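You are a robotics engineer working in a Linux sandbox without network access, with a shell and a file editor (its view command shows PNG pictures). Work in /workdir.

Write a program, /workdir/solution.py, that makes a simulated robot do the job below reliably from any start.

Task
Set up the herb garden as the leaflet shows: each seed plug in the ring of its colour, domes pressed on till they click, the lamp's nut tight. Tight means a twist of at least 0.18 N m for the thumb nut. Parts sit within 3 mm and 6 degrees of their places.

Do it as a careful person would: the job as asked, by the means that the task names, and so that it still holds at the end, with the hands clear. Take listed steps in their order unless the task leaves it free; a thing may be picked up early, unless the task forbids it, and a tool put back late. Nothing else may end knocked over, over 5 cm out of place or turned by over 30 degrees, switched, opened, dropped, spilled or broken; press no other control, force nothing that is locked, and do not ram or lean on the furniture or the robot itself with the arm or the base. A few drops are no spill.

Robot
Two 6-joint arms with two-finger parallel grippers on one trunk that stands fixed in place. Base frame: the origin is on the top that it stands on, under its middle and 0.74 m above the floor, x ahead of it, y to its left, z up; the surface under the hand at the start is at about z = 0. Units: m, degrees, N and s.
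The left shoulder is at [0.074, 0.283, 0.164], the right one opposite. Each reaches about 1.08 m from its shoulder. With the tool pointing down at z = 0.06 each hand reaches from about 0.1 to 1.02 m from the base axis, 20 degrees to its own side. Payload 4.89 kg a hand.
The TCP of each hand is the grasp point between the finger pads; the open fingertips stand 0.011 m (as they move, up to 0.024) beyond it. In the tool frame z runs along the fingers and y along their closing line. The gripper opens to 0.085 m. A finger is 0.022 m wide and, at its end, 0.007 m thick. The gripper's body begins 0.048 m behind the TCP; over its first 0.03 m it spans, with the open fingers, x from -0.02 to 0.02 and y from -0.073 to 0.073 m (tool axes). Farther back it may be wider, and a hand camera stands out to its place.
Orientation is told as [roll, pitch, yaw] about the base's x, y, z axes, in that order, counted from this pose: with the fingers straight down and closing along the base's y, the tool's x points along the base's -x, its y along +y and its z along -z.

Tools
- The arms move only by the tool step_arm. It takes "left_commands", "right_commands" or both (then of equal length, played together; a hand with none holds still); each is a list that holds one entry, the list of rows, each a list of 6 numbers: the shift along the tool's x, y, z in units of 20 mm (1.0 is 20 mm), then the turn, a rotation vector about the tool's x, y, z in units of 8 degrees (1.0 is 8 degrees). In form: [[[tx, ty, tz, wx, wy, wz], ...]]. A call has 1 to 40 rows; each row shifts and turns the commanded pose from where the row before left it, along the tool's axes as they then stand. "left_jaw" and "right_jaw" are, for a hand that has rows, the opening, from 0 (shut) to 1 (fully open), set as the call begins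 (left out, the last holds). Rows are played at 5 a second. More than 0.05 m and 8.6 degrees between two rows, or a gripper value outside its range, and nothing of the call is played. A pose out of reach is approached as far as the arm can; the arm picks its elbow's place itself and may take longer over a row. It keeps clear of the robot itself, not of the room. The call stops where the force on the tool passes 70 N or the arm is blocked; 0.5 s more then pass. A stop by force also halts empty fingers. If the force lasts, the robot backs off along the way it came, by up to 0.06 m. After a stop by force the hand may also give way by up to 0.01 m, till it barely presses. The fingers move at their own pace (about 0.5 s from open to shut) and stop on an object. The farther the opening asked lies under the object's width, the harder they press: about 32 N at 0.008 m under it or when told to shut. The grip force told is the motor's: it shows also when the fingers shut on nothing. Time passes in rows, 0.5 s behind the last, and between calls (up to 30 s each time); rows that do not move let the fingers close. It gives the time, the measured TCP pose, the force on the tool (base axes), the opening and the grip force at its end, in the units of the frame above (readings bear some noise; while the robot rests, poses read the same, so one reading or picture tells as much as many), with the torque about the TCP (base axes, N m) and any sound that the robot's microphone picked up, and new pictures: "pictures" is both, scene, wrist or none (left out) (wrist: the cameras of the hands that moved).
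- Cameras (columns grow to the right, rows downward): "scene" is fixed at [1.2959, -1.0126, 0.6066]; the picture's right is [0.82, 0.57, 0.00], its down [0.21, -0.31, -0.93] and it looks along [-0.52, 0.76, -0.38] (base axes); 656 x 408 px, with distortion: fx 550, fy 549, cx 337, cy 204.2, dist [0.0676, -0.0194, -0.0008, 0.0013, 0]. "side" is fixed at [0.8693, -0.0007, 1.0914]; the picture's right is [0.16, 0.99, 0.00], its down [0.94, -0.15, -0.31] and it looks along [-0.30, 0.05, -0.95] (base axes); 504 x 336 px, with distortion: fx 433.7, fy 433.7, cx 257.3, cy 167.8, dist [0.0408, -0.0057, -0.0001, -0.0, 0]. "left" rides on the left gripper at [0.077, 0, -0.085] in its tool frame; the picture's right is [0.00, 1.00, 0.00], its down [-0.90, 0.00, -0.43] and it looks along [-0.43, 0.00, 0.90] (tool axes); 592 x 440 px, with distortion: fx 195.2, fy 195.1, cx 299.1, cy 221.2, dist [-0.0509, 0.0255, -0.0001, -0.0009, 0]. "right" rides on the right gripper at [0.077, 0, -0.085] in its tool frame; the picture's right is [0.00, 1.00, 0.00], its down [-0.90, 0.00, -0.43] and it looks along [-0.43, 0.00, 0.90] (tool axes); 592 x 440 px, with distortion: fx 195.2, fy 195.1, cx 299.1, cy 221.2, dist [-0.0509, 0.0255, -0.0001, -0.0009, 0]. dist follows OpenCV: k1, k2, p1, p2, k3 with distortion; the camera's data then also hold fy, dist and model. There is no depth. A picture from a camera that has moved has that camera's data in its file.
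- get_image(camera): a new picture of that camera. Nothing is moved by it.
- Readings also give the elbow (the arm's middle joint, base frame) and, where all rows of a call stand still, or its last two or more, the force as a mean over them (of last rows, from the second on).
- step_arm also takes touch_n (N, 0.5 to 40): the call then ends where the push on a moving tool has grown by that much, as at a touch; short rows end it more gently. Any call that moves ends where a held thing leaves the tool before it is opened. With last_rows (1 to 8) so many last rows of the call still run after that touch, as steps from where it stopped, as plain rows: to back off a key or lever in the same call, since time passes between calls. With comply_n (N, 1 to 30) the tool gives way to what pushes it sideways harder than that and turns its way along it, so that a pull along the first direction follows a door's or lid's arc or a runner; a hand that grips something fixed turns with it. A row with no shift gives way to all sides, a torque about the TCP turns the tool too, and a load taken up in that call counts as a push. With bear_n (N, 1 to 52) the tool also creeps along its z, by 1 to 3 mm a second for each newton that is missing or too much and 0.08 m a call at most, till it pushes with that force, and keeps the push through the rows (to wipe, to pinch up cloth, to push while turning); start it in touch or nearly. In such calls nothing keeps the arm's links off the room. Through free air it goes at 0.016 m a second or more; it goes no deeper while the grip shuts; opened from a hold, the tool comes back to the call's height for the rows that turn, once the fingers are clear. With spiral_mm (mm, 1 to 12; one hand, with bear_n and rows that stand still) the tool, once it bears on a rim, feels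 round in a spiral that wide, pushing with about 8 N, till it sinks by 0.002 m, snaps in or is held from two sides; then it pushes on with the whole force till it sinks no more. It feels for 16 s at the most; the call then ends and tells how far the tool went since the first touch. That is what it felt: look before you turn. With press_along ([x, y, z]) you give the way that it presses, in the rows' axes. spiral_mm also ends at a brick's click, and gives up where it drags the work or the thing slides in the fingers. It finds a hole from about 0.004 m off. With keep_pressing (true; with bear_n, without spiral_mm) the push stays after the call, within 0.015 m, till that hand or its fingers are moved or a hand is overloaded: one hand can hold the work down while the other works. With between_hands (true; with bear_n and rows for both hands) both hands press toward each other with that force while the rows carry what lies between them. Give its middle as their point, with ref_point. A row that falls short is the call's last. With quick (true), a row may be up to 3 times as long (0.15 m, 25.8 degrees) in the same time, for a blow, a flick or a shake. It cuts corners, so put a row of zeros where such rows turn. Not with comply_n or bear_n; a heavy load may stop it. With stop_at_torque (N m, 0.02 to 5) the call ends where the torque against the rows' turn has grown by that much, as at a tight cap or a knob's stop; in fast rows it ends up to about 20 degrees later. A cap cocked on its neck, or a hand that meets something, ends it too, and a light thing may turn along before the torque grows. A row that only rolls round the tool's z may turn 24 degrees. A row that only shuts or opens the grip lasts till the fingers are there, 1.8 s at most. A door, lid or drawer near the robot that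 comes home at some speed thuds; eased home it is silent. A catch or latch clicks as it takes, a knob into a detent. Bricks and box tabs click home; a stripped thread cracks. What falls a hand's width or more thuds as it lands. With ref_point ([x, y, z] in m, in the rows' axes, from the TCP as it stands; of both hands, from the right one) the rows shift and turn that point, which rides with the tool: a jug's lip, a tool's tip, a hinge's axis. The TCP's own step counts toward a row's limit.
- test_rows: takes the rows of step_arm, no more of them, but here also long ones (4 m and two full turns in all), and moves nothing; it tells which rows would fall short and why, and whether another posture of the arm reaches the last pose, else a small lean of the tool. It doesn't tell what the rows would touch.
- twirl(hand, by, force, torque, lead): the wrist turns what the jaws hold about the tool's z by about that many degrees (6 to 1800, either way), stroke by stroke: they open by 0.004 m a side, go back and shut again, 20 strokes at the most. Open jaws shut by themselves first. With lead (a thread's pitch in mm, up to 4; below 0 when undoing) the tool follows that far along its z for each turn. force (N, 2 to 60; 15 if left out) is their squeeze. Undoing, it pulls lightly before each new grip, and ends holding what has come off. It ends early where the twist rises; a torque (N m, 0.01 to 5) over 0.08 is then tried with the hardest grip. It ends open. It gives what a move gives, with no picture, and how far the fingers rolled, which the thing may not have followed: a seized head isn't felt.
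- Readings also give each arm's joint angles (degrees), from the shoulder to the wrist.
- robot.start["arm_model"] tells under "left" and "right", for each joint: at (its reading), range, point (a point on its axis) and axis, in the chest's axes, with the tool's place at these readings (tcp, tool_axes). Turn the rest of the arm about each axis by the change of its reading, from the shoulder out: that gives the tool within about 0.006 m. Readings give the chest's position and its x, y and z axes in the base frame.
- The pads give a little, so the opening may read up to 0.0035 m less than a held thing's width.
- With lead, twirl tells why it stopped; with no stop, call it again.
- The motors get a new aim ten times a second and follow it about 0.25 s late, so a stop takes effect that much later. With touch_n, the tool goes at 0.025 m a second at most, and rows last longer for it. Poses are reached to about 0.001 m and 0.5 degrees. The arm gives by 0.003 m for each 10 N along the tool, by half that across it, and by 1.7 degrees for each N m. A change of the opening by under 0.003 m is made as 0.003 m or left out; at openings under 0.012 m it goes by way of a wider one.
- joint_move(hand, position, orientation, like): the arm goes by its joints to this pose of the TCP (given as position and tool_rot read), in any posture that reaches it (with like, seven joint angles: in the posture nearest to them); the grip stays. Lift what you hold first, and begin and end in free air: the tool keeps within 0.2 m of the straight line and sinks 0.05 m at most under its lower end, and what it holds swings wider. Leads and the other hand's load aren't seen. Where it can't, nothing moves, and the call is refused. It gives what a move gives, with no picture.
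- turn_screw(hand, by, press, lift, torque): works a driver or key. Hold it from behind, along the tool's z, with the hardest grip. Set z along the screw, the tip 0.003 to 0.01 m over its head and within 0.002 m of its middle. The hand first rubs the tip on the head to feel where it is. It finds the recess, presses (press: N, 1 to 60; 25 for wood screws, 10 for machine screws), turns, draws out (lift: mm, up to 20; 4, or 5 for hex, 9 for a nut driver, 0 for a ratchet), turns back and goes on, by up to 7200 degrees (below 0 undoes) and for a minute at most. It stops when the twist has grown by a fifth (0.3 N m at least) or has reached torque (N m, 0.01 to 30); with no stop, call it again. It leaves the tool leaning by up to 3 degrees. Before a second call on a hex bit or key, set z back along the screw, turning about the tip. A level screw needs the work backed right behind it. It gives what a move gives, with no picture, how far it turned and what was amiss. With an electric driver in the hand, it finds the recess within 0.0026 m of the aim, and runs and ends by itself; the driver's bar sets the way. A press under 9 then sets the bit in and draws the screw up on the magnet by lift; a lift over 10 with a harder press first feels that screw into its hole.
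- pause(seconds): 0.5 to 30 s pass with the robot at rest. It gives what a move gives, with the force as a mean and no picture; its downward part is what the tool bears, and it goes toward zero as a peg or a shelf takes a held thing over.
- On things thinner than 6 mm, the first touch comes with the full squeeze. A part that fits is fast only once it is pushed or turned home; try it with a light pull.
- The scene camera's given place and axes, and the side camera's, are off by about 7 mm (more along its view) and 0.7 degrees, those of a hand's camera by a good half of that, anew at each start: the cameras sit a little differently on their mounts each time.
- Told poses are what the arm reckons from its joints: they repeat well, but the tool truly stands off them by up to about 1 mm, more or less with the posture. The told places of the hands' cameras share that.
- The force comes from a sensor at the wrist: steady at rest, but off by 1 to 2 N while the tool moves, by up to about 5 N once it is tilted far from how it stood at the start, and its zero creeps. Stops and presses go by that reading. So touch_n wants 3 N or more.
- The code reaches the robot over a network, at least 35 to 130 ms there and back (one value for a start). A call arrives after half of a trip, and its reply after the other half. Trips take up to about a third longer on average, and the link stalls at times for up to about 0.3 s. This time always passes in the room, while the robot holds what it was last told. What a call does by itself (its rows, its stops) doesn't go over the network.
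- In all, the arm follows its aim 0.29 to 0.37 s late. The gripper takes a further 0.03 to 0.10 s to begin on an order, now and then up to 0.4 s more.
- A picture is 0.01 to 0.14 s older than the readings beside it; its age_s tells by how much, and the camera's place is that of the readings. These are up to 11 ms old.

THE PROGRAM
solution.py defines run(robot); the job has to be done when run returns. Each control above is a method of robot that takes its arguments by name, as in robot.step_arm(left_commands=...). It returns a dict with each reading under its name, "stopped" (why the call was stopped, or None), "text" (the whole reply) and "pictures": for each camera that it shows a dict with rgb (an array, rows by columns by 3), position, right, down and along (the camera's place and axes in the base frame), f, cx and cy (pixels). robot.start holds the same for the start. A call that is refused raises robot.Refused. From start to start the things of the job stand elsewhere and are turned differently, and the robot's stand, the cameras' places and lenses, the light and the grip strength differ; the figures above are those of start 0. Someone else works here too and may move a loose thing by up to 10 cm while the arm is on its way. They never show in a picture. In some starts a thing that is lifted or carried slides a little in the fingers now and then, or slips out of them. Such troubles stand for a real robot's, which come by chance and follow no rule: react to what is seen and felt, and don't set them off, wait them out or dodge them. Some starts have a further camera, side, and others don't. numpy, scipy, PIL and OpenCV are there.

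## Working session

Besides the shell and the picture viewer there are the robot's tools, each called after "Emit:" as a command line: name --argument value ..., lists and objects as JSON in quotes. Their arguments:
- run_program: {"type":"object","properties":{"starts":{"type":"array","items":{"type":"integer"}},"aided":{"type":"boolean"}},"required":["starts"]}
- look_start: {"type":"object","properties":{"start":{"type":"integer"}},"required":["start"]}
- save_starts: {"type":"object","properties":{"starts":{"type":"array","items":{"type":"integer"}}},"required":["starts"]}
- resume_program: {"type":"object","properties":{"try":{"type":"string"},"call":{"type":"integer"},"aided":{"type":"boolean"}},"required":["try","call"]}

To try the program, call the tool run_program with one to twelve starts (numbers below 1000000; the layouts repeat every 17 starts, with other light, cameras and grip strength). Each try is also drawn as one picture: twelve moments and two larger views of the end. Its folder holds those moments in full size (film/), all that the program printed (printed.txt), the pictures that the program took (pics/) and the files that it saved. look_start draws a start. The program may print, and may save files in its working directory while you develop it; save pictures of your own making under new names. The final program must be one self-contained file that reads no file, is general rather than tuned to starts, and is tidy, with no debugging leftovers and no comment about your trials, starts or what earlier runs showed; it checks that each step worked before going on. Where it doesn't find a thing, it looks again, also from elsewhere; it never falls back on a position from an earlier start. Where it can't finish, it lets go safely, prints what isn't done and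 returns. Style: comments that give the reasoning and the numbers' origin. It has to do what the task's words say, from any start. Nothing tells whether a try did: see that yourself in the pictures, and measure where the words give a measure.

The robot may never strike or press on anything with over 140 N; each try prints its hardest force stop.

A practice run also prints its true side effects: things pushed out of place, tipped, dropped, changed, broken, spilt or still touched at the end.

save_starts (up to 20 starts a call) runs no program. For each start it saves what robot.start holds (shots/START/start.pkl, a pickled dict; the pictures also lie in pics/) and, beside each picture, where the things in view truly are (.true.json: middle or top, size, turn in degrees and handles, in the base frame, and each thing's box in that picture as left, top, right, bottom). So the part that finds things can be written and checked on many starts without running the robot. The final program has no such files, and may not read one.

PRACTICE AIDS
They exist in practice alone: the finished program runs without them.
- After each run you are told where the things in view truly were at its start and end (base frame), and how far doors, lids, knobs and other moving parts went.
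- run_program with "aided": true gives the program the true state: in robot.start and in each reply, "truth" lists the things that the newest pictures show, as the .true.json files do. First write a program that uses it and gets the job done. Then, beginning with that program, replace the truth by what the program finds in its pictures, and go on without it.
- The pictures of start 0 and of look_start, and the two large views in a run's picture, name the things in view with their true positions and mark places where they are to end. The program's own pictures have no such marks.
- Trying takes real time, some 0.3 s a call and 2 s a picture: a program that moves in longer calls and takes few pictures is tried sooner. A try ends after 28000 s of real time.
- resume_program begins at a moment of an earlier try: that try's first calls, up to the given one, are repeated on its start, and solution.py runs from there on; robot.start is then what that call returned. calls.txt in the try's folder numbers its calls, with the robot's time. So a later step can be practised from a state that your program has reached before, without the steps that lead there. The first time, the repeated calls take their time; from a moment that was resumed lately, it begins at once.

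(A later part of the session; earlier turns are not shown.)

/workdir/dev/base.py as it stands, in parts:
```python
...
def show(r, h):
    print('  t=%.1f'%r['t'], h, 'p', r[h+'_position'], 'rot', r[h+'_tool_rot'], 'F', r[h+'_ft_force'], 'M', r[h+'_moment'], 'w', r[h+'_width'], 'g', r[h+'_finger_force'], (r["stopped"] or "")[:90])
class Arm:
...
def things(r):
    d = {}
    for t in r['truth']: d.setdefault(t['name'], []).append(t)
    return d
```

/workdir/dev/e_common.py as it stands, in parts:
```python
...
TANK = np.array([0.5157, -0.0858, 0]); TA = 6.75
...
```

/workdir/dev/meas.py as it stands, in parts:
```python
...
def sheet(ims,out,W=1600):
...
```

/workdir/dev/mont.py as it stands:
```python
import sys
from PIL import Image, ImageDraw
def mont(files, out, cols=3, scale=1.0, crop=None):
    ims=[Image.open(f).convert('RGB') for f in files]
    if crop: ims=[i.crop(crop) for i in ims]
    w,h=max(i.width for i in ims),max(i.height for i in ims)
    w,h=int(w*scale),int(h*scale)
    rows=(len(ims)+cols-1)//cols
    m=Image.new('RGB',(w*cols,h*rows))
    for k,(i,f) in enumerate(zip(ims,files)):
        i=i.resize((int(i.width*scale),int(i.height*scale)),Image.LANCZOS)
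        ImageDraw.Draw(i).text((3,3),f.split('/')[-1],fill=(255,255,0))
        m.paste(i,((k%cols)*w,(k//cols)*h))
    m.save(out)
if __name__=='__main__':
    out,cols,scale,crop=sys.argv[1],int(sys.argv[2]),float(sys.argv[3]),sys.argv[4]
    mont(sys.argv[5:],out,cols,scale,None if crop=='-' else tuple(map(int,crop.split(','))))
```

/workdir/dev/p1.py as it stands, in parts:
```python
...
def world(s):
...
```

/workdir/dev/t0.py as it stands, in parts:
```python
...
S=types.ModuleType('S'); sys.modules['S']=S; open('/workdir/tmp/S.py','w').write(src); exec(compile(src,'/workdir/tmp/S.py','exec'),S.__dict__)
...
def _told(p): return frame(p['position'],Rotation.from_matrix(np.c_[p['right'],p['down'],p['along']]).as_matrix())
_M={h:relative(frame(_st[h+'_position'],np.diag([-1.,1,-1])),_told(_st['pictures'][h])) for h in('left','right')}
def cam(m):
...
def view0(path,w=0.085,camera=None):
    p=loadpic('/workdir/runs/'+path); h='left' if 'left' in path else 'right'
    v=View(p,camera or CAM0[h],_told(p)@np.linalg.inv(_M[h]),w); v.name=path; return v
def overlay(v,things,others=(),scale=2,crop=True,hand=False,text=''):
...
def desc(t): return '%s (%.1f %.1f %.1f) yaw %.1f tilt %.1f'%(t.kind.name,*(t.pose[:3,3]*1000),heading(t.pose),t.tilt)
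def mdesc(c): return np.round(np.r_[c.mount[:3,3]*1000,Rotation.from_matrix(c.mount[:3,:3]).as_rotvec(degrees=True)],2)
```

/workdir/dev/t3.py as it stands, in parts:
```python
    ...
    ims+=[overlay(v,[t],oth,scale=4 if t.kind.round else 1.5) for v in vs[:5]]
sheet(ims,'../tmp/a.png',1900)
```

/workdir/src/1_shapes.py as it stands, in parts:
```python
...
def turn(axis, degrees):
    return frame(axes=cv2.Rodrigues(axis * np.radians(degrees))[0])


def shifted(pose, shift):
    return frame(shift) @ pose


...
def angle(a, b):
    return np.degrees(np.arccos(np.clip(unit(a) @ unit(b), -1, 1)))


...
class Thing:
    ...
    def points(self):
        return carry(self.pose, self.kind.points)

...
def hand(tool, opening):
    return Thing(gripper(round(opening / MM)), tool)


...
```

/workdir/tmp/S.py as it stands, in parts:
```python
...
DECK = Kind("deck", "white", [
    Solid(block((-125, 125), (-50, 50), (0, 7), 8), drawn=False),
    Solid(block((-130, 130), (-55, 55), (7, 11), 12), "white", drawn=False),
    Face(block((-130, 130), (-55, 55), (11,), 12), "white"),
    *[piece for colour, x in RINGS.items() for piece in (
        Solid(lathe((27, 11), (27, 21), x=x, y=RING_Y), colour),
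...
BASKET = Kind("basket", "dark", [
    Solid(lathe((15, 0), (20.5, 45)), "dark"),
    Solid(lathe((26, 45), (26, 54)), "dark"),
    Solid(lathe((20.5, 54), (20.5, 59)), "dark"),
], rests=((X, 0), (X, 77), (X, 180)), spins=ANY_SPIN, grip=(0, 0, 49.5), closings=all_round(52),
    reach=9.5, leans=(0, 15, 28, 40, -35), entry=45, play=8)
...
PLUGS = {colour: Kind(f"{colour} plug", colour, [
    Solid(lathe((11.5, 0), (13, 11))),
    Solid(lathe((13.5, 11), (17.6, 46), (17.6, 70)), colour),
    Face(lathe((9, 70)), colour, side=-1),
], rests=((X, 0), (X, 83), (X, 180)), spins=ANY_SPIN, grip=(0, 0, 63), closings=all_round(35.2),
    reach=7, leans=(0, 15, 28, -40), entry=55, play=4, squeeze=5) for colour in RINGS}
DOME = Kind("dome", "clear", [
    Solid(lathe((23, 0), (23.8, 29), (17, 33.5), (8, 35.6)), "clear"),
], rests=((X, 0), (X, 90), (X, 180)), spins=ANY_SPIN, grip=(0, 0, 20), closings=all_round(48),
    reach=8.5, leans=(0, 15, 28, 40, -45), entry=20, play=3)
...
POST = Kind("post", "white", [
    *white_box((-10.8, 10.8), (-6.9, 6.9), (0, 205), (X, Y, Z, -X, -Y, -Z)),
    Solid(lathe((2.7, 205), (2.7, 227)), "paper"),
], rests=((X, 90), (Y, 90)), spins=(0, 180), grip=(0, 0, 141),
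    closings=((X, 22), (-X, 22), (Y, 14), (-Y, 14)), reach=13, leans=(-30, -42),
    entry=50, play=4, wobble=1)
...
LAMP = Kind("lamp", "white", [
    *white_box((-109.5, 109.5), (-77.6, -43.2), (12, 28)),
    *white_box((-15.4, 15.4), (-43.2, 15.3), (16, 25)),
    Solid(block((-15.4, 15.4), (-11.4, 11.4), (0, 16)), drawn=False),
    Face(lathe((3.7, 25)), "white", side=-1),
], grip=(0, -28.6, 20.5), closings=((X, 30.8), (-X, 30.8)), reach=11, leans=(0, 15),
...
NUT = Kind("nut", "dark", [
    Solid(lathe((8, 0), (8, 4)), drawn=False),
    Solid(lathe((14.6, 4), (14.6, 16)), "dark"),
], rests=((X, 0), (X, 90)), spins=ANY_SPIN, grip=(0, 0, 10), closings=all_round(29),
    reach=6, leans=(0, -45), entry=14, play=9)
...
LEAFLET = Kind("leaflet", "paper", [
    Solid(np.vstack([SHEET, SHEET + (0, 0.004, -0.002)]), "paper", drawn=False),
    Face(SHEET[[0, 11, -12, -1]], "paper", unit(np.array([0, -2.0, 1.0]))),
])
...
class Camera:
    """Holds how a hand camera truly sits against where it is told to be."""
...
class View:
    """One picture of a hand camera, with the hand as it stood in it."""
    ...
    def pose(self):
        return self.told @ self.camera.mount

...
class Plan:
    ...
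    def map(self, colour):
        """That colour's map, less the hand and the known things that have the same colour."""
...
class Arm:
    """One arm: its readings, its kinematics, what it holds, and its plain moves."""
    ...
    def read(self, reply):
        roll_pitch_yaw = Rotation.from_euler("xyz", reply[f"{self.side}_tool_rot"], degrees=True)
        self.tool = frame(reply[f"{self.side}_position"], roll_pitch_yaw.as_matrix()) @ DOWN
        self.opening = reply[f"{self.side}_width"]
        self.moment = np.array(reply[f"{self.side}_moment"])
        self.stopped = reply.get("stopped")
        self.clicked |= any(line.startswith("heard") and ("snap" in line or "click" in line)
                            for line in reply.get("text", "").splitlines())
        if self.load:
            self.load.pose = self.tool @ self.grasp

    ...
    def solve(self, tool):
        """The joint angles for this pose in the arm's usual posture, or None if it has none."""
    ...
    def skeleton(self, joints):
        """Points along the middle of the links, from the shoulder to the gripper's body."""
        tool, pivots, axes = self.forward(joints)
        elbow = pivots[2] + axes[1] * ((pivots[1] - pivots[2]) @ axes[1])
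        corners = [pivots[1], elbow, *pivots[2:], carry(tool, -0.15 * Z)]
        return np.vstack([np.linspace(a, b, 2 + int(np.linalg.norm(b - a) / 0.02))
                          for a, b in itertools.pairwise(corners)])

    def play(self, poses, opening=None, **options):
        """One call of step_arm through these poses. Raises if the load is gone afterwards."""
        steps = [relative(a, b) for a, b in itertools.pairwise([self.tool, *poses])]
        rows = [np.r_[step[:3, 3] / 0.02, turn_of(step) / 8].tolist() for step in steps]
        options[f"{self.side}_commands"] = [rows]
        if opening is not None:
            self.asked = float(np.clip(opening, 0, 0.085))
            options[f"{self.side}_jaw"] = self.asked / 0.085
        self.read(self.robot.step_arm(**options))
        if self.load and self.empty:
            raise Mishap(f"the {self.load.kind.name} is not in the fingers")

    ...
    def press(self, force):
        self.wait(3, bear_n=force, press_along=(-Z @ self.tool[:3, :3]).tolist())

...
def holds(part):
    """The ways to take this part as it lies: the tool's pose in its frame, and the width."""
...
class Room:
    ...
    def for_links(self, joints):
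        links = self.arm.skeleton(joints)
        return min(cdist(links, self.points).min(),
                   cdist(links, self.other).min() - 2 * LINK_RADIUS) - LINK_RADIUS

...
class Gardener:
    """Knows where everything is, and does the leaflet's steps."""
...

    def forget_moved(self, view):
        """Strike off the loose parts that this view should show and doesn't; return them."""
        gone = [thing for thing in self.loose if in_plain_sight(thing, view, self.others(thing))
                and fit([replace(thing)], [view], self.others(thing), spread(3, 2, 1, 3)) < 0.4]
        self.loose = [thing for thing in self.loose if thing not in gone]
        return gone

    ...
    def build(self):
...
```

```bash
cd /workdir/dev && cat > p2.py <<'E'
from p1 import *
for s in map(int,sys.argv[1].split(',')):
    robot=types.SimpleNamespace(start=pickle.load(open(f'../shots/{s}/start.pkl','rb')))
    g=Gardener(robot); W=world(s); g.fixed=[W[-1]]; g.built={'tank':[t for t in W if t.kind is TANK][0]}; g.loose=[t for t in W[:-1] if t.kind is not TANK]
    for name,kind,sup,off in STEPS:
        seat=g.seat(g.built[sup],off); part=[t for t in g.loose if t.kind is kind][0]
        if kind is POST:
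            room=g.room(g.left,part)
            for hold,w in holds(part):
                for lab,tool in(('pick',part.pose@hold),*[('set%d'%sp,shifted(seat,.004*Z)@turn(Z,sp)@hold) for sp in(0,180)]):
                    j=g.left.solve(tool); print(s,lab,'tilt %d'%angle(tool[:3,2],-Z),np.round(tool[:3,3],3),None if j is None else (j.round(),round(room.for_links(j)*1000)),[(t.kind.name,round(x*1000,1)) for t in room.things if (x:=gap(hand(tool,w+SPARE),t))<.015])
        part.pose=seat; g.loose.remove(part); g.built[name]=part
E
python3 p2.py 0,1,15; grep -n "left p" ../runs/006_start0/printed.txt | head -5; grep -n "joint angles" ../runs/006_start0/calls.txt | head -3
```

```text
0 pick tilt 60 [0.525 0.304 0.03 ] None [('lamp', np.float64(-12.4))]
0 set0 tilt 30 [ 0.507 -0.012  0.183] (array([ 21.,  12., 111., 138.,  64., -58.]), 157) []
0 set180 tilt 30 [ 0.509 -0.027  0.183] (array([ 40.,  35.,  67.,  79., 110., 141.]), 117) []
0 pick tilt 48 [0.526 0.304 0.033] None [('lamp', np.float64(-4.0))]
0 set0 tilt 42 [ 0.507 -0.008  0.182] (array([ 17.,  12., 117., 150.,  52., -59.]), 159) []
0 set180 tilt 42 [ 0.51  -0.03   0.182] (array([ 42.,  43.,  56.,  64., 116., 148.]), 94) []
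1 pick tilt 60 [0.601 0.198 0.03 ] (array([ 6., 58., 55., 53., 84.,  4.]), -10) []
1 set0 tilt 30 [ 0.513 -0.172  0.183] (array([ 50.,  51.,  41.,  73., 114., 130.]), 43) []
1 set180 tilt 30 [ 0.517 -0.157  0.183] (array([ 32.,  28.,  86., 125.,  62., -70.]), 62) []
1 pick tilt 48 [0.6   0.198 0.033] (array([ 7., 49., 67., 68., 84.,  5.]), -8) []
1 set0 tilt 42 [ 0.512 -0.175  0.182] (array([ 52.,  61.,  24.,  55., 122., 137.]), 16) []
1 set180 tilt 42 [ 0.517 -0.154  0.182] (array([ 28.,  28.,  93., 133.,  50., -71.]), 55) []
15 pick tilt 60 [0.498 0.333 0.03 ] None [('lamp', np.float64(-12.4))]
15 set0 tilt 30 [ 0.458 -0.011  0.183] (array([ 42.,  11., 115., 150., 109.,  36.]), 89) []
15 set180 tilt 30 [ 0.474 -0.011  0.183] (array([  28.,   29.,   75.,   77.,   77., -157.]), 117) []
15 pick tilt 48 [0.499 0.333 0.033] (array([-13.,  37., 156., 240.,  78., 169.]), 43) [('lamp', np.float64(-4.0))]
15 set0 tilt 42 [ 0.455 -0.011  0.182] (array([ 45.,  13., 120., 167., 117.,  35.]), 35) []
15 set180 tilt 42 [ 0.477 -0.011  0.182] (array([  26.,   36.,   65.,   62.,   74., -161.]), 103) []
1:  t=278.2 left p [0.5668, 0.3436, 0.1505] rot [0.5, 59.9, 89.2] F [1.1, 0.3, -3.6] M [-0.43, 0.02, -0.13] w 0.0452 g 0.1 
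2:  t=280.2 left p [0.567, 0.3424, 0.0616] rot [-0.8, 60.1, 88.5] F [0.8, 0.2, -3.7] M [-0.43, 0.0, -0.09] w 0.0448 g 0.0 
3:  t=283.4 left p [0.567, 0.3437, 0.0313] rot [-0.1, 59.8, 88.5] F [1.3, 0.7, -4.1] M [-0.53, 0.04, -0.16] w 0.0448 g 0.0 
4:  t=285.4 left p [0.5669, 0.3437, 0.0314] rot [0.0, 59.9, 88.6] F [0.9, 0.5, -4.1] M [-0.55, 0.02, -0.09] w 0.022 g 31.6 
6:  t=288.0 left p [0.5673, 0.3443, 0.1322] rot [0.0, 59.7, 88.6] F [1.0, 0.4, -4.7] M [-0.46, 0.02, -0.15] w 0.022 g 31.7 
```

```bash
cd /workdir && ls runs/006_start0 runs/006_start0/pics | head -40; head -c 1200 runs/006_start0/calls.txt; echo; cat runs/006_start0/pics/179_left.json; df -h /workdir | tail -1; ls pics | head
```

```text
runs/006_start0:
calls.txt
film
film.png
pics
printed.txt
solution.py

runs/006_start0/pics:
179_left.json
179_left.png
180_scene.json
180_scene.png
183_left.json
183_left.png
185_left.json
185_left.png
189_left.json
189_left.png
191_left.json
191_left.png
192_scene.json
192_scene.png
194_left.json
194_left.png
196_left.json
196_left.png
199_left.json
199_left.png
202_left.json
202_left.png
1 3.0 s step_arm
2 4.5 s step_arm
3 8.1 s step_arm
4 9.0 s step_arm
5 10.6 s step_arm
6 13.2 s step_arm
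7 14.1 s step_arm
8 15.6 s step_arm
9 17.9 s step_arm
10 18.9 s step_arm
11 20.2 s step_arm
12 23.0 s step_arm
13 24.7 s step_arm
14 26.4 s step_arm
15 28.4 s step_arm
16 28.5 s get_image
17 31.0 s step_arm
18 31.1 s get_image
19 32.7 s pause
20 37.3 s step_arm
21 37.3 s get_image
22 39.1 s step_arm
23 41.8 s step_arm
24 41.9 s get_image
25 43.6 s step_arm
26 45.2 s step_arm
27 45.2 s get_image
28 50.5 s step_arm
29 52.9 s step_arm
30 55.0 s step_arm
31 57.0 s step_arm
32 60.3 s step_arm
33 60.4 s get_image
34 62.4 s step_arm
35 66.3 s step_arm
36 72.6 s step_arm
37 73.7 s step_arm
38 73.8 s get_image
39 76.7 s step_arm
40 79.1 s step_arm
41 81.0 s step_arm
42 83.0 s step_arm
43 86.3 s step_arm
44 86.4 s get_image
45 88.2 s step_arm
46 90.9 s step_arm
47 92.6 s step_arm
48 94.2 s step_arm
49 94.2 s get_image
50 97.3 s step_arm
51 99.6 s step_arm
52 101.8 s step_arm
53 103.7 s step_arm
54 107.1 s step_arm
55 107.1 s get_image
56 108.9 s step_arm
57 111.8 s step_arm
58 113.5 s step_arm
59 115.1 s step_arm
60 115.2 s get_image
61 117.7 s step_arm
62 120.8 s step_arm
63 123.2 s step_
{"position": [0.5663, 0.3776, 0.1705], "right": [-0.9999, 0.0164, -0.0066], "down": [0.0173, 0.8231, -0.5676], "along": [-0.0038, -0.5676, -0.8233], "f": 195.2, "cx": 299.1, "cy": 221.2, "fy": 195.1, "dist": [-0.0509, 0.0255, -0.0001, -0.0009, 0], "model": "radial", "age_s": 0.021}/dev/vda        252G  1.6G   80G   2% /
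```

```bash
cd /workdir && cat > dev/tail.py <<'E'


# ---- development only: record the replies
import pickle as _pickle, traceback as _traceback, time as _time
_run = run


class _Recorder:
    def __init__(self, robot):
        self._robot, self.start, self.Refused, self.log = robot, robot.start, robot.Refused, []

    def __getattr__(self, name):
        def call(**arguments):
            cpu = _time.process_time()
            try:
                reply = getattr(self._robot, name)(**arguments)
            except self.Refused as refusal:
                self.log.append((name, arguments, {"refused": str(refusal)}, cpu))
                raise
            kept = dict(reply)
            kept["pictures"] = {c: {k: v for k, v in p.items() if k != "rgb"}
                                for c, p in (reply.get("pictures") or {}).items()}
            self.log.append((name, arguments, kept, cpu))
            extra = [l for l in reply["text"].split("\n") if l.startswith("heard") or "leant" in l]
            if extra:
                print("   #", len(self.log), extra)
            return reply
        return call


def run(robot):
    recorder = _Recorder(robot)
    began = _time.time()
    try:
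        _run(recorder)
    except Exception:
        print(_traceback.format_exc())
    finally:
        print("calls", len(recorder.log), "cpu %.0f wall %.0f" % (_time.process_time(), _time.time() - began))
        _pickle.dump((dict(robot.start), recorder.log), open("record.pkl", "wb"))
E
cat > build.sh <<'E'
#!/bin/bash
# usage: build.sh [final | extra dev lines]
cd /workdir; cat src/[0-9]_*.py > solution.py
if [ "$1" != final ]; then cat dev/tail.py >> solution.py; echo "$1" >> solution.py; fi
python3 -m py_compile solution.py && wc -l solution.py
E
chmod +x build.sh; ./build.sh "STEPS.clear()"
sed -i 's/turn(Z,t\[.yaw.\]+90)@turn(X,90))/turn(Z,t["yaw"]+(90 if abs(np.sin(np.radians(t["yaw"])))>.7 else 0))@turn(X,90))/' dev/p1.py; cd dev; python3 p2.py 0,15
```

```text
1415 solution.py
0 pick tilt 60 [0.567 0.344 0.03 ] (array([-29.,  29., 115., 103.,  42.,  40.]), 47) [('lamp', np.float64(-2.3)), ('nut', np.float64(9.8))]
0 set0 tilt 30 [ 0.507 -0.012  0.183] (array([ 21.,  12., 111., 138.,  64., -58.]), 157) []
0 set180 tilt 30 [ 0.509 -0.027  0.183] (array([ 40.,  35.,  67.,  79., 110., 141.]), 117) []
0 pick tilt 48 [0.567 0.343 0.033] (array([-26.,  24., 118., 116.,  49.,  52.]), 59) [('lamp', np.float64(-0.9))]
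0 set0 tilt 42 [ 0.507 -0.008  0.182] (array([ 17.,  12., 117., 150.,  52., -59.]), 159) []
0 set180 tilt 42 [ 0.51  -0.03   0.182] (array([ 42.,  43.,  56.,  64., 116., 148.]), 94) []
15 pick tilt 60 [0.541 0.372 0.03 ] (array([-33.,  28., 116.,  98.,  46.,  34.]), 47) [('lamp', np.float64(-2.1)), ('nut', np.float64(9.6))]
15 set0 tilt 30 [ 0.458 -0.011  0.183] (array([ 42.,  11., 115., 150., 109.,  36.]), 89) []
15 set180 tilt 30 [ 0.474 -0.011  0.183] (array([  28.,   29.,   75.,   77.,   77., -157.]), 117) []
15 pick tilt 48 [0.541 0.371 0.033] (array([-30.,  23., 119., 111.,  52.,  46.]), 60) [('lamp', np.float64(-0.7))]
15 set0 tilt 42 [ 0.455 -0.011  0.182] (array([ 45.,  13., 120., 167., 117.,  35.]), 35) []
15 set180 tilt 42 [ 0.477 -0.011  0.182] (array([  26.,   36.,   65.,   62.,   74., -161.]), 103) []
```

Emit:
run_program --starts '[0,3,12]' --aided true

```text
start 0: the program ran to its end; ended at 104 s after 37 calls; force stops 0; side effects: none; picture: runs/009_start0/film.png
truly, at the start (base frame, m): herb tank middle [0.515, -0.074, 0.038], turned 7.0 degrees; planting deck middle [0.44, -0.315, 0.016], turned 90.0 degrees; net basket middle [0.537, -0.405, 0.035], turned 90.0 degrees; basil seed plug middle [0.636, 0.336, 0.04], turned 89.0 degrees; net basket middle [0.537, -0.315, 0.035], turned 90.0 degrees; chive seed plug middle [0.634, 0.201, 0.04], turned 89.0 degrees; net basket middle [0.537, -0.225, 0.035], turned 90.0 degrees; catnip seed plug middle [0.635, 0.268, 0.04], turned 89.0 degrees; lamp post middle [0.566, 0.303, 0.022], turned 179.0 degrees; grow lamp middle [0.465, 0.305, 0.019], turned 89.0 degrees; clear dome middle [0.613, -0.405, 0.023], turned 90.0 degrees; clear dome middle [0.613, -0.315, 0.023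], turned 90.0 degrees; clear dome middle [0.613, -0.225, 0.023], turned 90.0 degrees; thumb nut middle [0.638, 0.401, 0.013], turned 89.0 degrees; herb garden tray middle [0.515, -0.315, 0.008], turned 90.0 degrees; herb garden tray middle [0.544, 0.303, 0.009], turned 89.0 degrees
truly, at the end (base frame, m): herb tank middle [0.515, -0.074, 0.038], turned 7.0 degrees; planting deck middle [0.44, -0.315, 0.016], turned 90.0 degrees; net basket middle [0.537, -0.405, 0.035], turned 90.0 degrees; basil seed plug middle [0.636, 0.336, 0.04], turned 89.0 degrees; net basket middle [0.537, -0.315, 0.035], turned 90.0 degrees; chive seed plug middle [0.634, 0.201, 0.04], turned 89.0 degrees; net basket middle [0.537, -0.225, 0.035], turned 90.0 degrees; catnip seed plug middle [0.635, 0.268, 0.04], turned 89.0 degrees; lamp post middle [0.566, 0.303, 0.022], turned 179.0 degrees; grow lamp middle [0.465, 0.305, 0.019], turned 89.0 degrees; clear dome middle [0.613, -0.405, 0.023], turned 90.0 degrees; clear dome middle [0.613, -0.315, 0.023], turned 90.0 degrees; clear dome middle [0.613, -0.225, 0.023], turned 90.0 degrees; thumb nut middle [0.638, 0.401, 0.013], turned 89.0 degrees; green shorts middle [0.286, -0.612, 0.036], its own corners (two of the hem, then the upper outer ends) [[0.246, -0.66, 0.005], [0.356, -0.641, 0.005], [0.373, -0.663, 0.03], [0.243, -0.703, 0.009]], the middle of its top edge [0.371, -0.62, 0.049], 19% lying open; clothes basket middle [0.295, -0.61, 0.043], turned 90.0 degrees
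calls 37 cpu 18 wall 104

start 3: the program ran to its end; ended at 14 s after 5 calls; force stops 0; side effects: none; picture: runs/009_start3/film.png
truly, at the start (base frame, m): herb tank middle [0.512, -0.121, 0.038], turned 90.0 degrees; planting deck middle [0.435, -0.431, 0.016], turned 92.0 degrees; net basket middle [0.535, -0.517, 0.035], turned 92.0 degrees; basil seed plug middle [0.618, 0.244, 0.04], turned 89.0 degrees; net basket middle [0.532, -0.428, 0.035], turned 92.0 degrees; chive seed plug middle [0.615, 0.109, 0.04], turned 89.0 degrees; net basket middle [0.529, -0.338, 0.035], turned 92.0 degrees; catnip seed plug middle [0.616, 0.176, 0.04], turned 89.0 degrees; lamp post middle [0.547, 0.211, 0.022], turned 179.0 degrees; grow lamp middle [0.447, 0.212, 0.019], turned 89.0 degrees; clear dome middle [0.611, -0.515, 0.023], turned 92.0 degrees; clear dome middle [0.608, -0.425, 0.023], turned 92.0 degrees; clear dome middle [0.605, -0.336, 0.023], turned 92.0 degrees; thumb nut middle [0.619, 0.309, 0.013], turned 89.0 degrees; herb garden tray middle [0.51, -0.428, 0.008], turned 92.0 degrees; herb garden tray middle [0.525, 0.211, 0.009], turned 89.0 degrees
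truly, at the end (base frame, m): herb tank middle [0.512, -0.121, 0.038], turned 90.0 degrees; planting deck middle [0.435, -0.431, 0.016], turned 92.0 degrees; net basket middle [0.535, -0.517, 0.035], turned 92.0 degrees; basil seed plug middle [0.618, 0.244, 0.04], turned 89.0 degrees; net basket middle [0.532, -0.428, 0.035], turned 92.0 degrees; chive seed plug middle [0.615, 0.109, 0.04], turned 89.0 degrees; net basket middle [0.529, -0.338, 0.035], turned 92.0 degrees; catnip seed plug middle [0.616, 0.176, 0.04], turned 89.0 degrees; lamp post middle [0.547, 0.211, 0.022], turned 179.0 degrees; grow lamp middle [0.447, 0.212, 0.019], turned 89.0 degrees; clear dome middle [0.611, -0.515, 0.023], turned 92.0 degrees; clear dome middle [0.608, -0.425, 0.023], turned 92.0 degrees; clear dome middle [0.605, -0.336, 0.023], turned 92.0 degrees; thumb nut middle [0.619, 0.309, 0.013], turned 89.0 degrees; herb garden tray middle [0.51, -0.428, 0.008], turned 92.0 degrees; herb garden leaflet middle [0.222, -0.139, 0.133], turned 82.0 degrees
Looking again: the right arm finds no free way.
Looking again: the right arm finds no free way.
Looking again: the right arm finds no free way.
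Looking again: the right arm finds no free way.
Looking again: the right arm finds no free way.
Looking again: the right arm finds no free way.
Looking again: the right arm can't get there.
Looking again: the right arm finds no free way.
Looking again: the right arm finds no free way.
Looking again: the right arm finds no free way.
Looking again: the right arm finds no free way.
Looking again: the right arm can't get there.
Looking again: the right arm finds no free way.
Looking again: the right arm finds no free way.
Looking again: the right arm finds no free way.
Looking again: the right arm can't get there.
Looking again: the right arm finds no free way.
Looking again: the right arm can't get there.
Looking again: the right arm finds no free way.
Looking again: the right arm can't get there.
Looking again: the right arm finds no free way.
Looking again: the right arm can't get there.
Looking again: the right arm finds no free way.
Looking again: the right arm can't get there.
Looking again: the right arm finds no free way.
Looking again: the right arm can't get there.
Looking again: the right arm finds no free way.
Stopped: the tank was not found. Not done: .
Traceback (most recent call last):
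  File "solution.py", line 1409, in run
    _run(recorder)
    ~~~~^^^^^^^^^^
  File "solution.py", line 1374, in run
    gardener.park(arm)
    ~~~~~~~~~~~~~^^^^^
  File "solution.py", line 1033, in park
    arm.follow(self.room(arm).route(arm.parking, arm.opening))
               ~~~~~~~~~~~~~~~~~~~~^^^^^^^^^^^^^^^^^^^^^^^^^^
  File "solution.py", line 985, in route
    raise Mishap(f"the {arm.side} arm finds no free way")
<run_path>.Mishap: the right arm finds no free way

calls 5 cpu 6 wall 16

start 12: the program ran to its end; ended at 10 s after 3 calls; force stops 0; side effects: herbs leaflet is still touched; picture: runs/009_start12/film.png
truly, at the start (base frame, m): herb tank middle [0.482, -0.095, 0.038], turned 12.0 degrees; planting deck middle [0.391, -0.354, 0.016], turned 87.0 degrees; net basket middle [0.483, -0.448, 0.035], turned 87.0 degrees; basil seed plug middle [0.571, 0.278, 0.04], turned 96.0 degrees; net basket middle [0.488, -0.358, 0.035], turned 87.0 degrees; chive seed plug middle [0.586, 0.143, 0.04], turned 96.0 degrees; net basket middle [0.492, -0.269, 0.035], turned 87.0 degrees; catnip seed plug middle [0.579, 0.21, 0.04], turned 96.0 degrees; lamp post middle [0.505, 0.236, 0.022], turned -174.0 degrees; grow lamp middle [0.406, 0.225, 0.019], turned 96.0 degrees; clear dome middle [0.559, -0.452, 0.023], turned 87.0 degrees; clear dome middle [0.564, -0.362, 0.023], turned 87.0 degrees; clear dome middle [0.568, -0.273, 0.023], turned 87.0 degrees; thumb nut middle [0.565, 0.342, 0.013], turned 96.0 degrees; herb garden tray middle [0.484, 0.233, 0.009], turned 96.0 degrees; herb garden tray middle [0.466, -0.357, 0.008], turned 87.0 degrees
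truly, at the end (base frame, m): herb tank middle [0.482, -0.095, 0.038], turned 12.0 degrees; planting deck middle [0.391, -0.354, 0.016], turned 87.0 degrees; net basket middle [0.483, -0.448, 0.035], turned 87.0 degrees; basil seed plug middle [0.571, 0.278, 0.04], turned 96.0 degrees; net basket middle [0.488, -0.358, 0.035], turned 87.0 degrees; chive seed plug middle [0.586, 0.143, 0.04], turned 96.0 degrees; net basket middle [0.492, -0.269, 0.035], turned 87.0 degrees; catnip seed plug middle [0.579, 0.21, 0.04], turned 96.0 degrees; lamp post middle [0.505, 0.236, 0.022], turned -174.0 degrees; grow lamp middle [0.406, 0.225, 0.019], turned 96.0 degrees; clear dome middle [0.559, -0.452, 0.023], turned 87.0 degrees; clear dome middle [0.564, -0.362, 0.023], turned 87.0 degrees; clear dome middle [0.568, -0.273, 0.023], turned 87.0 degrees; thumb nut middle [0.565, 0.342, 0.013], turned 96.0 degrees; herb garden tray middle [0.466, -0.357, 0.008], turned 87.0 degrees; herb garden tray middle [0.484, 0.233, 0.009], turned 96.0 degrees
   # 2 ['the right upper arm leant on something, up to 6 N']
Looking again: the right arm finds no free way.
Looking again: the right arm can't get there.
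Looking again: the right arm finds no free way.
Looking again: the right arm finds no free way.
Looking again: the right arm finds no free way.
Looking again: the right arm can't get there.
Looking again: the right arm can't get there.
Looking again: the right arm finds no free way.
Looking again: the right arm finds no free way.
Looking again: the right arm can't get there.
Looking again: the right arm finds no free way.
Looking again: the right arm can't get there.
Looking again: the right arm finds no free way.
Looking again: the right arm finds no free way.
Looking again: the right arm finds no free way.
Looking again: the right arm can't get there.
Looking again: the right arm finds no free way.
Looking again: the right arm can't get there.
Looking again: the right arm finds no free way.
Looking again: the right arm can't get there.
Looking again: the right arm finds no free way.
Looking again: the right arm can't get there.
Looking again: the right arm finds no free way.
Looking again: the right arm can't get there.
Looking again: the right arm finds no free way.
Looking again: the right arm can't get there.
Looking again: the right arm finds no free way.
Stopped: the tank was not found. Not done: .
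Traceback (most recent call last):
  File "solution.py", line 1409, in run
    _run(recorder)
    ~~~~^^^^^^^^^^
  File "solution.py", line 1374, in run
    gardener.park(arm)
    ~~~~~~~~~~~~~^^^^^
  File "solution.py", line 1033, in park
    arm.follow(self.room(arm).route(arm.parking, arm.opening))
               ~~~~~~~~~~~~~~~~~~~~^^^^^^^^^^^^^^^^^^^^^^^^^^
  File "solution.py", line 985, in route
    raise Mishap(f"the {arm.side} arm finds no free way")
<run_path>.Mishap: the right arm finds no free way

calls 3 cpu 5 wall 12
```

```bash
cd /workdir; wc -l src/*; ls runs/009_start0 runs/009_start3/pics runs/009_start12/pics; cat > dev/rp.py <<'E'
"""Replay a recorded try offline.  python3 rp.py RUN [-v] ; module use: replay(RUN, hook)"""
from t0 import *
import os, traceback
names={'herb tank':TANK,'planting deck':DECK,'lamp post':POST,'grow lamp':LAMP,'net basket':BASKET,'basil seed plug':PLUGS['green'],'chive seed plug':PLUGS['purple'],'catnip seed plug':PLUGS['orange'],'clear dome':DOME,'thumb nut':NUT,'herb garden leaflet':LEAFLET}
class End(BaseException): pass
class Replay:
    class Refused(Exception): pass
    def __init__(s,run,upto=None):
        s.dir='/workdir/runs/'+run; s.start,s.log=pickle.load(open(s.dir+'/record.pkl','rb')); s.n=0; s.upto=upto or len(s.log); s.truth=s.start.get('truth',[]); s.verbose=False
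    def __getattr__(s,name):
        def call(**a):
            if s.n>=s.upto: raise End('end of record')
            if name=='get_image':
                while s.log[s.n][0]!='get_image' and s.n<s.upto-1: s.n+=1; s.catch_up()
            elif s.log[s.n][0]=='get_image' and s.n: # an extra move that the record lacks
                k=s.n
                while s.log[k][0]=='get_image': k-=1
                return s.log[k][2]
            nm,args,r,_=s.log[s.n]; s.n+=1
            if 'refused' in r: raise s.Refused(r['refused'])
            r=dict(r); r['pictures']={c:dict(p,rgb=cv2.imread('%s/pics/%03d_%s.png'%(s.dir,s.n,c))[:,:,::-1].copy()) for c,p in r['pictures'].items()}
            if r.get('truth'): s.truth=r['truth']
            if s.verbose and nm!='get_image': print('   ',brief(s.n,nm,args,r))
            return r
        return call
    def catch_up(s):
        r=s.log[s.n-1][2]
        for a in s.arms:
            if a.side+'_position' in r: a.read(r)
def brief(n,nm,args,r):
    h='left' if 'left_commands' in args or args.get('hand')=='left' else 'right'
    return '#%d t=%.0f %s %s rows %d %s -> p %s rot %s F %s w %.1f g %.0f %s %s'%(n,r['t'],nm[:5],h[0],len(args.get(h+'_commands',[[]])[0]),{k:(round(v,3) if isinstance(v,float) else v) for k,v in args.items() if 'commands' not in k and k!='press_along'},np.round(np.array(r[h+'_position'])*1000,1).tolist(),r[h+'_tool_rot'],r[h+'_ft_force'],r[h+'_width']*1000,r[h+'_finger_force'],(r['stopped'] or '')[:75],[l for l in r['text'].split('\n') if l.startswith(('heard','fingers rolled')) or 'leant' in l] or '')
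def vs_truth(t,truth):
    c=[x for x in truth if names.get(x['name']) is t.kind]
    if not c: return ''
    lo,hi=t.points.min(0),t.points.max(0); x=min(c,key=lambda x:np.linalg.norm(np.array(x['centre'])-t.middle))
    return ' err %s true yaw %.0f tilt %s'%(np.round((t.middle-x['centre'])*1000,1).tolist(),x['yaw'],x.get('tilt',''))
FITS=[]
def replay(run,upto=None,verbose=True,quiet_search=True):
    R=Replay(run,upto); R.verbose=verbose; fit0,search0,look0,init0=S.fit,S.search,S.Arm.look,S.Arm.__init__; depth=[0]; R.arms=[]; R.views={}
    def fit(things,views,others,doubt,*a,**k):
        before=[replace(t) for t in things]; sure=fit0(things,views,others,doubt,*a,**k)
        if not depth[0]:
            who=sys._getframe(1).f_code.co_name
            FITS.append(dict(who=who,n=R.n,before=before,after=[replace(t) for t in things],views=list(views),others=[replace(t) for t in others],doubt=doubt,a=a,k=k,sure=sure,truth=R.truth))
            if verbose and (who!='forget_moved' or sure<.55): print('  fit[%d] %s v%s %.2f %s moved %s%s%s'%(len(FITS)-1,who,[v.n for v in views],sure,desc(things[0]),np.round((things[0].middle-before[0].middle)*1000,1).tolist(),vs_truth(things[0],R.truth),' mount %s'%mdesc(k['camera']) if k.get('camera') else ''))
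        return sure
    def search(kind,view,*a,**k):
        depth[0]+=1; res=search0(kind,view,*a,**k); depth[0]-=1
        if verbose and res: print('  search v%d'%view.n,['%.2f %s'%(s_,desc(t)) for s_,t in res])
        return res
    def look(self): v=look0(self); v.n=R.n; R.views[R.n]=v; return v
    def init(self,*a): init0(self,*a); R.arms.append(self)
    S.fit,S.search,S.Arm.look,S.Arm.__init__=fit,search,look,init
    g0=S.Gardener.__init__
    def ginit(self,r): g0(self,r); R.g=self
    S.Gardener.__init__=ginit
    try: S.run(R)
    except End as e: print(e)
    except Exception: traceback.print_exc()
    S.fit,S.search,S.Arm.look,S.Arm.__init__,S.Gardener.__init__=fit0,search0,look0,init0,g0
    return R
def show(ids,scale=2,crop=True,path='../tmp/a.png',width=1800):
    sheet([overlay(v,FITS[i]['after'],FITS[i]['others'],scale=scale,crop=crop,text='%d v%d %.2f'%(i,v.n,FITS[i]['sure'])) for i in ids for v in FITS[i]['views']],path,width)
if __name__=='__main__':
    R=replay(sys.argv[1],int(sys.argv[2]) if len(sys.argv)>2 and sys.argv[2]!='0' else None)
    if len(sys.argv)>3: show(list(map(int,sys.argv[3].split(','))),scale=float(sys.argv[4]) if len(sys.argv)>4 else 2,crop=len(sys.argv)<=5)
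E
cd dev; python3 rp.py 009_start0 2>&1 | cut -c1-250; python3 mont.py ../tmp/a.png 3 1 - ../runs/009_start0/pics/00[1-4]_right.png ../runs/009_start3/pics/*_right.png ../runs/009_start12/pics/*_right.png
```

```text
  326 src/1_shapes.py
  387 src/2_vision.py
  157 src/3_arm.py
  115 src/4_plan.py
  389 src/5_task.py
 1374 total
runs/009_start0:
calls.txt
film
film.png
pics
printed.txt
record.pkl
solution.py

runs/009_start12/pics:
000_left.json
000_left.png
000_right.json
000_right.png
000_scene.json
000_scene.png
000_side.json
000_side.png
004_right.json
004_right.png

runs/009_start3/pics:
000_left.json
000_left.png
000_right.json
000_right.png
000_scene.json
000_scene.png
000_side.json
000_side.png
004_right.json
004_right.png
006_right.json
006_right.png
[ WARN:0@0.713] global loadsave.cpp:275 findDecoder imread_('/workdir/runs/009_start0/pics/003_right.png'): can't open/read file: check file path/integrity
Traceback (most recent call last):
  File "/workdir/dev/rp.py", line 58, in replay
    try: S.run(R)
         ~~~~~^^^
  File "/workdir/tmp/S.py", line 1369, in run
    gardener.build()
    ~~~~~~~~~~~~~~^^
  File "/workdir/tmp/S.py", line 1348, in build
    view = self.find_leaflet()
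  File "/workdir/tmp/S.py", line 1051, in find_leaflet
    view = self.look_from(self.right, tool)
  File "/workdir/tmp/S.py", line 1042, in look_from
    return arm.look()
           ~~~~~~~~^^
  File "/workdir/dev/rp.py", line 52, in look
    def look(self): v=look0(self); v.n=R.n; R.views[R.n]=v; return v
                      ~~~~~^^^^^^
  File "/workdir/tmp/S.py", line 869, in look
    picture = self.robot.get_image(camera=self.side)["pictures"][self.side]
              ~~~~~~~~~~~~~~~~~~~~^^^^^^^^^^^^^^^^^^
  File "/workdir/dev/rp.py", line 21, in call
    r=dict(r); r['pictures']={c:dict(p,rgb=cv2.imread('%s/pics/%03d_%s.png'%(s.dir,s.n,c))[:,:,::-1].copy()) for c,p in r['pictures'].items()}
                                           ~~~~~~~~~~~~~~~~~~~~~~~~~~~~~~~~~~~~~~~~~~~~~~~^^^^^^^^^^
TypeError: 'NoneType' object is not subscriptable
    #1 t=4 step_ l rows 15 {} -> p [450.5, 499.9, 330.2] rot [0.0, 0.0, 0.0] F [0.7, -0.1, -0.4] w 85.1 g 0  
    #2 t=9 step_ r rows 24 {} -> p [499.8, -150.3, 359.8] rot [34.9, -0.2, 90.0] F [-0.7, -0.3, 0.2] w 85.1 g 0  
```

View /workdir/tmp/a.png

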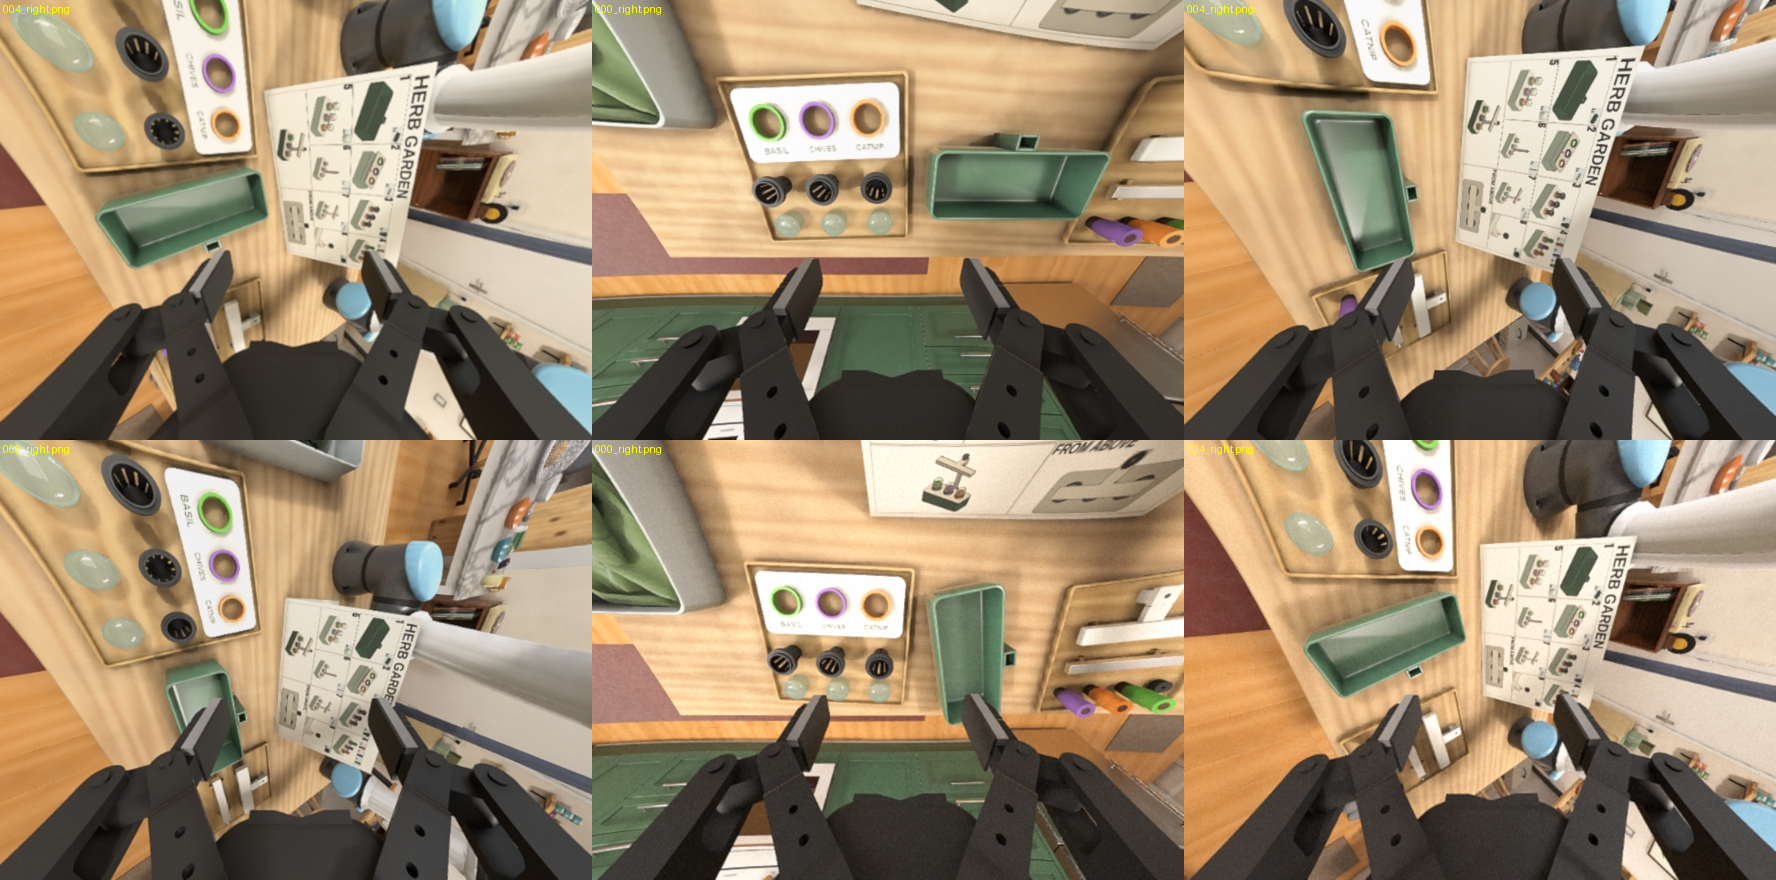

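```bash
cd /workdir/dev && sed -i "s/%(s.dir,s.n,c))/%(s.dir,s.n+1,c))/" rp.py && python3 rp.py 009_start0 2>&1 | cut -c1-250; cat > l1.py <<'E'
from rp import *
ims=[]
for run in ('009_start0','009_start3','009_start12'):
    R=Replay(run); arm=Arm(R,'right')
    for i,(nm,a,r,_) in enumerate(R.log[:5]):
        if nm=='step_arm' and 'right_commands' in a: arm.read(r); j=np.array(r['right_joint angles'])[JOINTS]
        if nm=='get_image':
            p=dict(r['pictures']['right'],rgb=cv2.imread('%s/pics/%03d_right.png'%(R.dir,i+2))[:,:,::-1].copy()); v=View(p,CAM0['right'] if run.endswith('t0') else Camera(),arm.tool,arm.opening)
            tr=[t for t in r['truth'] if 'leaf' in t['name']]; print(run,tr)
            for s_,t in search(LEAFLET,v,[],0,least=.1):
                print('   ',s_,desc(t),t.middle,'axis dist',cdist(arm.skeleton(j),t.points).min(),j); ims.append(overlay(v,[t],scale=2))
            if run.endswith('t0'): break
sheet(ims,'../tmp/a.png',1800)
E
python3 l1.py
```

```text
[ WARN:0@2.006] global loadsave.cpp:275 findDecoder imread_('/workdir/runs/009_start0/pics/008_right.png'): can't open/read file: check file path/integrity
Traceback (most recent call last):
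  File "/workdir/dev/rp.py", line 58, in replay
    try: S.run(R)
         ~~~~~^^^
  File "/workdir/tmp/S.py", line 1369, in run
    gardener.build()
    ~~~~~~~~~~~~~~^^
  File "/workdir/tmp/S.py", line 1349, in build
    self.find_tank()
    ~~~~~~~~~~~~~~^^
  File "/workdir/tmp/S.py", line 1079, in find_tank
    self.calibrate(self.right)
    ~~~~~~~~~~~~~~^^^^^^^^^^^^
  File "/workdir/tmp/S.py", line 1066, in calibrate
    views.append(self.look_from(arm, pointing_down(carry(tank.pose, (along, 0, height)), yaw)))
                 ~~~~~~~~~~~~~~^^^^^^^^^^^^^^^^^^^^^^^^^^^^^^^^^^^^^^^^^^^^^^^^^^^^^^^^^^^^^^^
  File "/workdir/tmp/S.py", line 1042, in look_from
    return arm.look()
           ~~~~~~~~^^
  File "/workdir/dev/rp.py", line 52, in look
    def look(self): v=look0(self); v.n=R.n; R.views[R.n]=v; return v
                      ~~~~~^^^^^^
  File "/workdir/tmp/S.py", line 869, in look
    picture = self.robot.get_image(camera=self.side)["pictures"][self.side]
              ~~~~~~~~~~~~~~~~~~~~^^^^^^^^^^^^^^^^^^
  File "/workdir/dev/rp.py", line 21, in call
    r=dict(r); r['pictures']={c:dict(p,rgb=cv2.imread('%s/pics/%03d_%s.png'%(s.dir,s.n+1,c))[:,:,::-1].copy()) for c,p in r['pictures'].items()}
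                                           ~~~~~~~~~~~~~~~~~~~~~~~~~~~~~~~~~~~~~~~~~~~~~~~~~^^^^^^^^^^
TypeError: 'NoneType' object is not subscriptable
    #1 t=4 step_ l rows 15 {} -> p [450.5, 499.9, 330.2] rot [0.0, 0.0, 0.0] F [0.7, -0.1, -0.4] w 85.1 g 0  
    #2 t=9 step_ r rows 24 {} -> p [499.8, -150.3, 359.8] rot [34.9, -0.2, 90.0] F [-0.7, -0.3, 0.2] w 85.1 g 0  
  search v3 ['0.93 leaflet (315.2 -89.6 2.3) yaw 96.7 tilt 2.6']
    #4 t=13 step_ r rows 13 {} -> p [550.2, 0.2, 299.5] rot [0.2, 0.1, 80.0] F [0.0, 0.3, 0.6] w 85.1 g 0  
  search v5 ['0.80 tank (515.4 -84.5 -4.8) yaw 6.8 tilt 0.6']
    #6 t=16 step_ r rows 8 {} -> p [565.2, -78.9, 270.2] rot [-0.1, 0.3, 80.0] F [0.1, -0.2, 0.0] w 85.1 g 0  
009_start0 [{'name': 'herb garden leaflet', 'centre': [0.226, -0.102, 0.133], 'size': [0.42, 0.193, 0.265], 'yaw': 96.0, 'tilt': 0, 'foot_top_z': [0.0, 0.265]}]
    0.4744897959183674 leaflet (319.2 -89.9 5.5) yaw 96.6 tilt 3.0 [ 0.24344055 -0.09794673  0.13427372] axis dist 0.1130077897250428 [ 12.8  21.1  61.   47.9  82.5 -79.6]
009_start3 [{'name': 'herb garden leaflet', 'centre': [0.221, -0.138, 0.133], 'size': [0.42, 0.193, 0.265], 'yaw': 82.0, 'tilt': 0, 'foot_top_z': [0.0, 0.265]}]
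    0.42105263157894735 leaflet (226.8 124.2 -0.1) yaw 148.9 tilt 0.2 [0.19038148 0.06464895 0.13229649] axis dist 0.2764799515926125 [ 12.9  21.4  60.5  47.4  82.8 -79.4]
009_start3 [{'name': 'herb garden leaflet', 'centre': [0.222, -0.139, 0.133], 'size': [0.42, 0.193, 0.265], 'yaw': 82.0, 'tilt': 0, 'foot_top_z': [0.0, 0.265]}]
    0.8690476190476191 leaflet (317.0 -156.2 4.9) yaw 83.5 tilt 2.9 [ 0.24190123 -0.14560024  0.1338117 ] axis dist 0.05062259307015377 [ -6.4  13.   71.6  49.6  93.6 -95.3]
    0.6105263157894737 leaflet (285.9 -443.1 1.1) yaw -9.6 tilt 1.7 [ 0.30075207 -0.37216607  0.13204102] axis dist 0.01354932839533286 [ -6.4  13.   71.6  49.6  93.6 -95.3]
009_start12 []
    0.9106145251396648 leaflet (256.0 -66.5 2.7) yaw 91.6 tilt 2.2 [ 0.18172264 -0.06679559  0.13257791] axis dist 0.04442535318700724 [ 12.8  21.1  60.9  47.8  82.5 -79.3]
    0.44385026737967914 leaflet (446.7 -212.3 -1.4) yaw 86.9 tilt 2.7 [ 0.37625933 -0.21471414  0.13061337] axis dist 0.2232058102902813 [ 12.8  21.1  60.9  47.8  82.5 -79.3]
```

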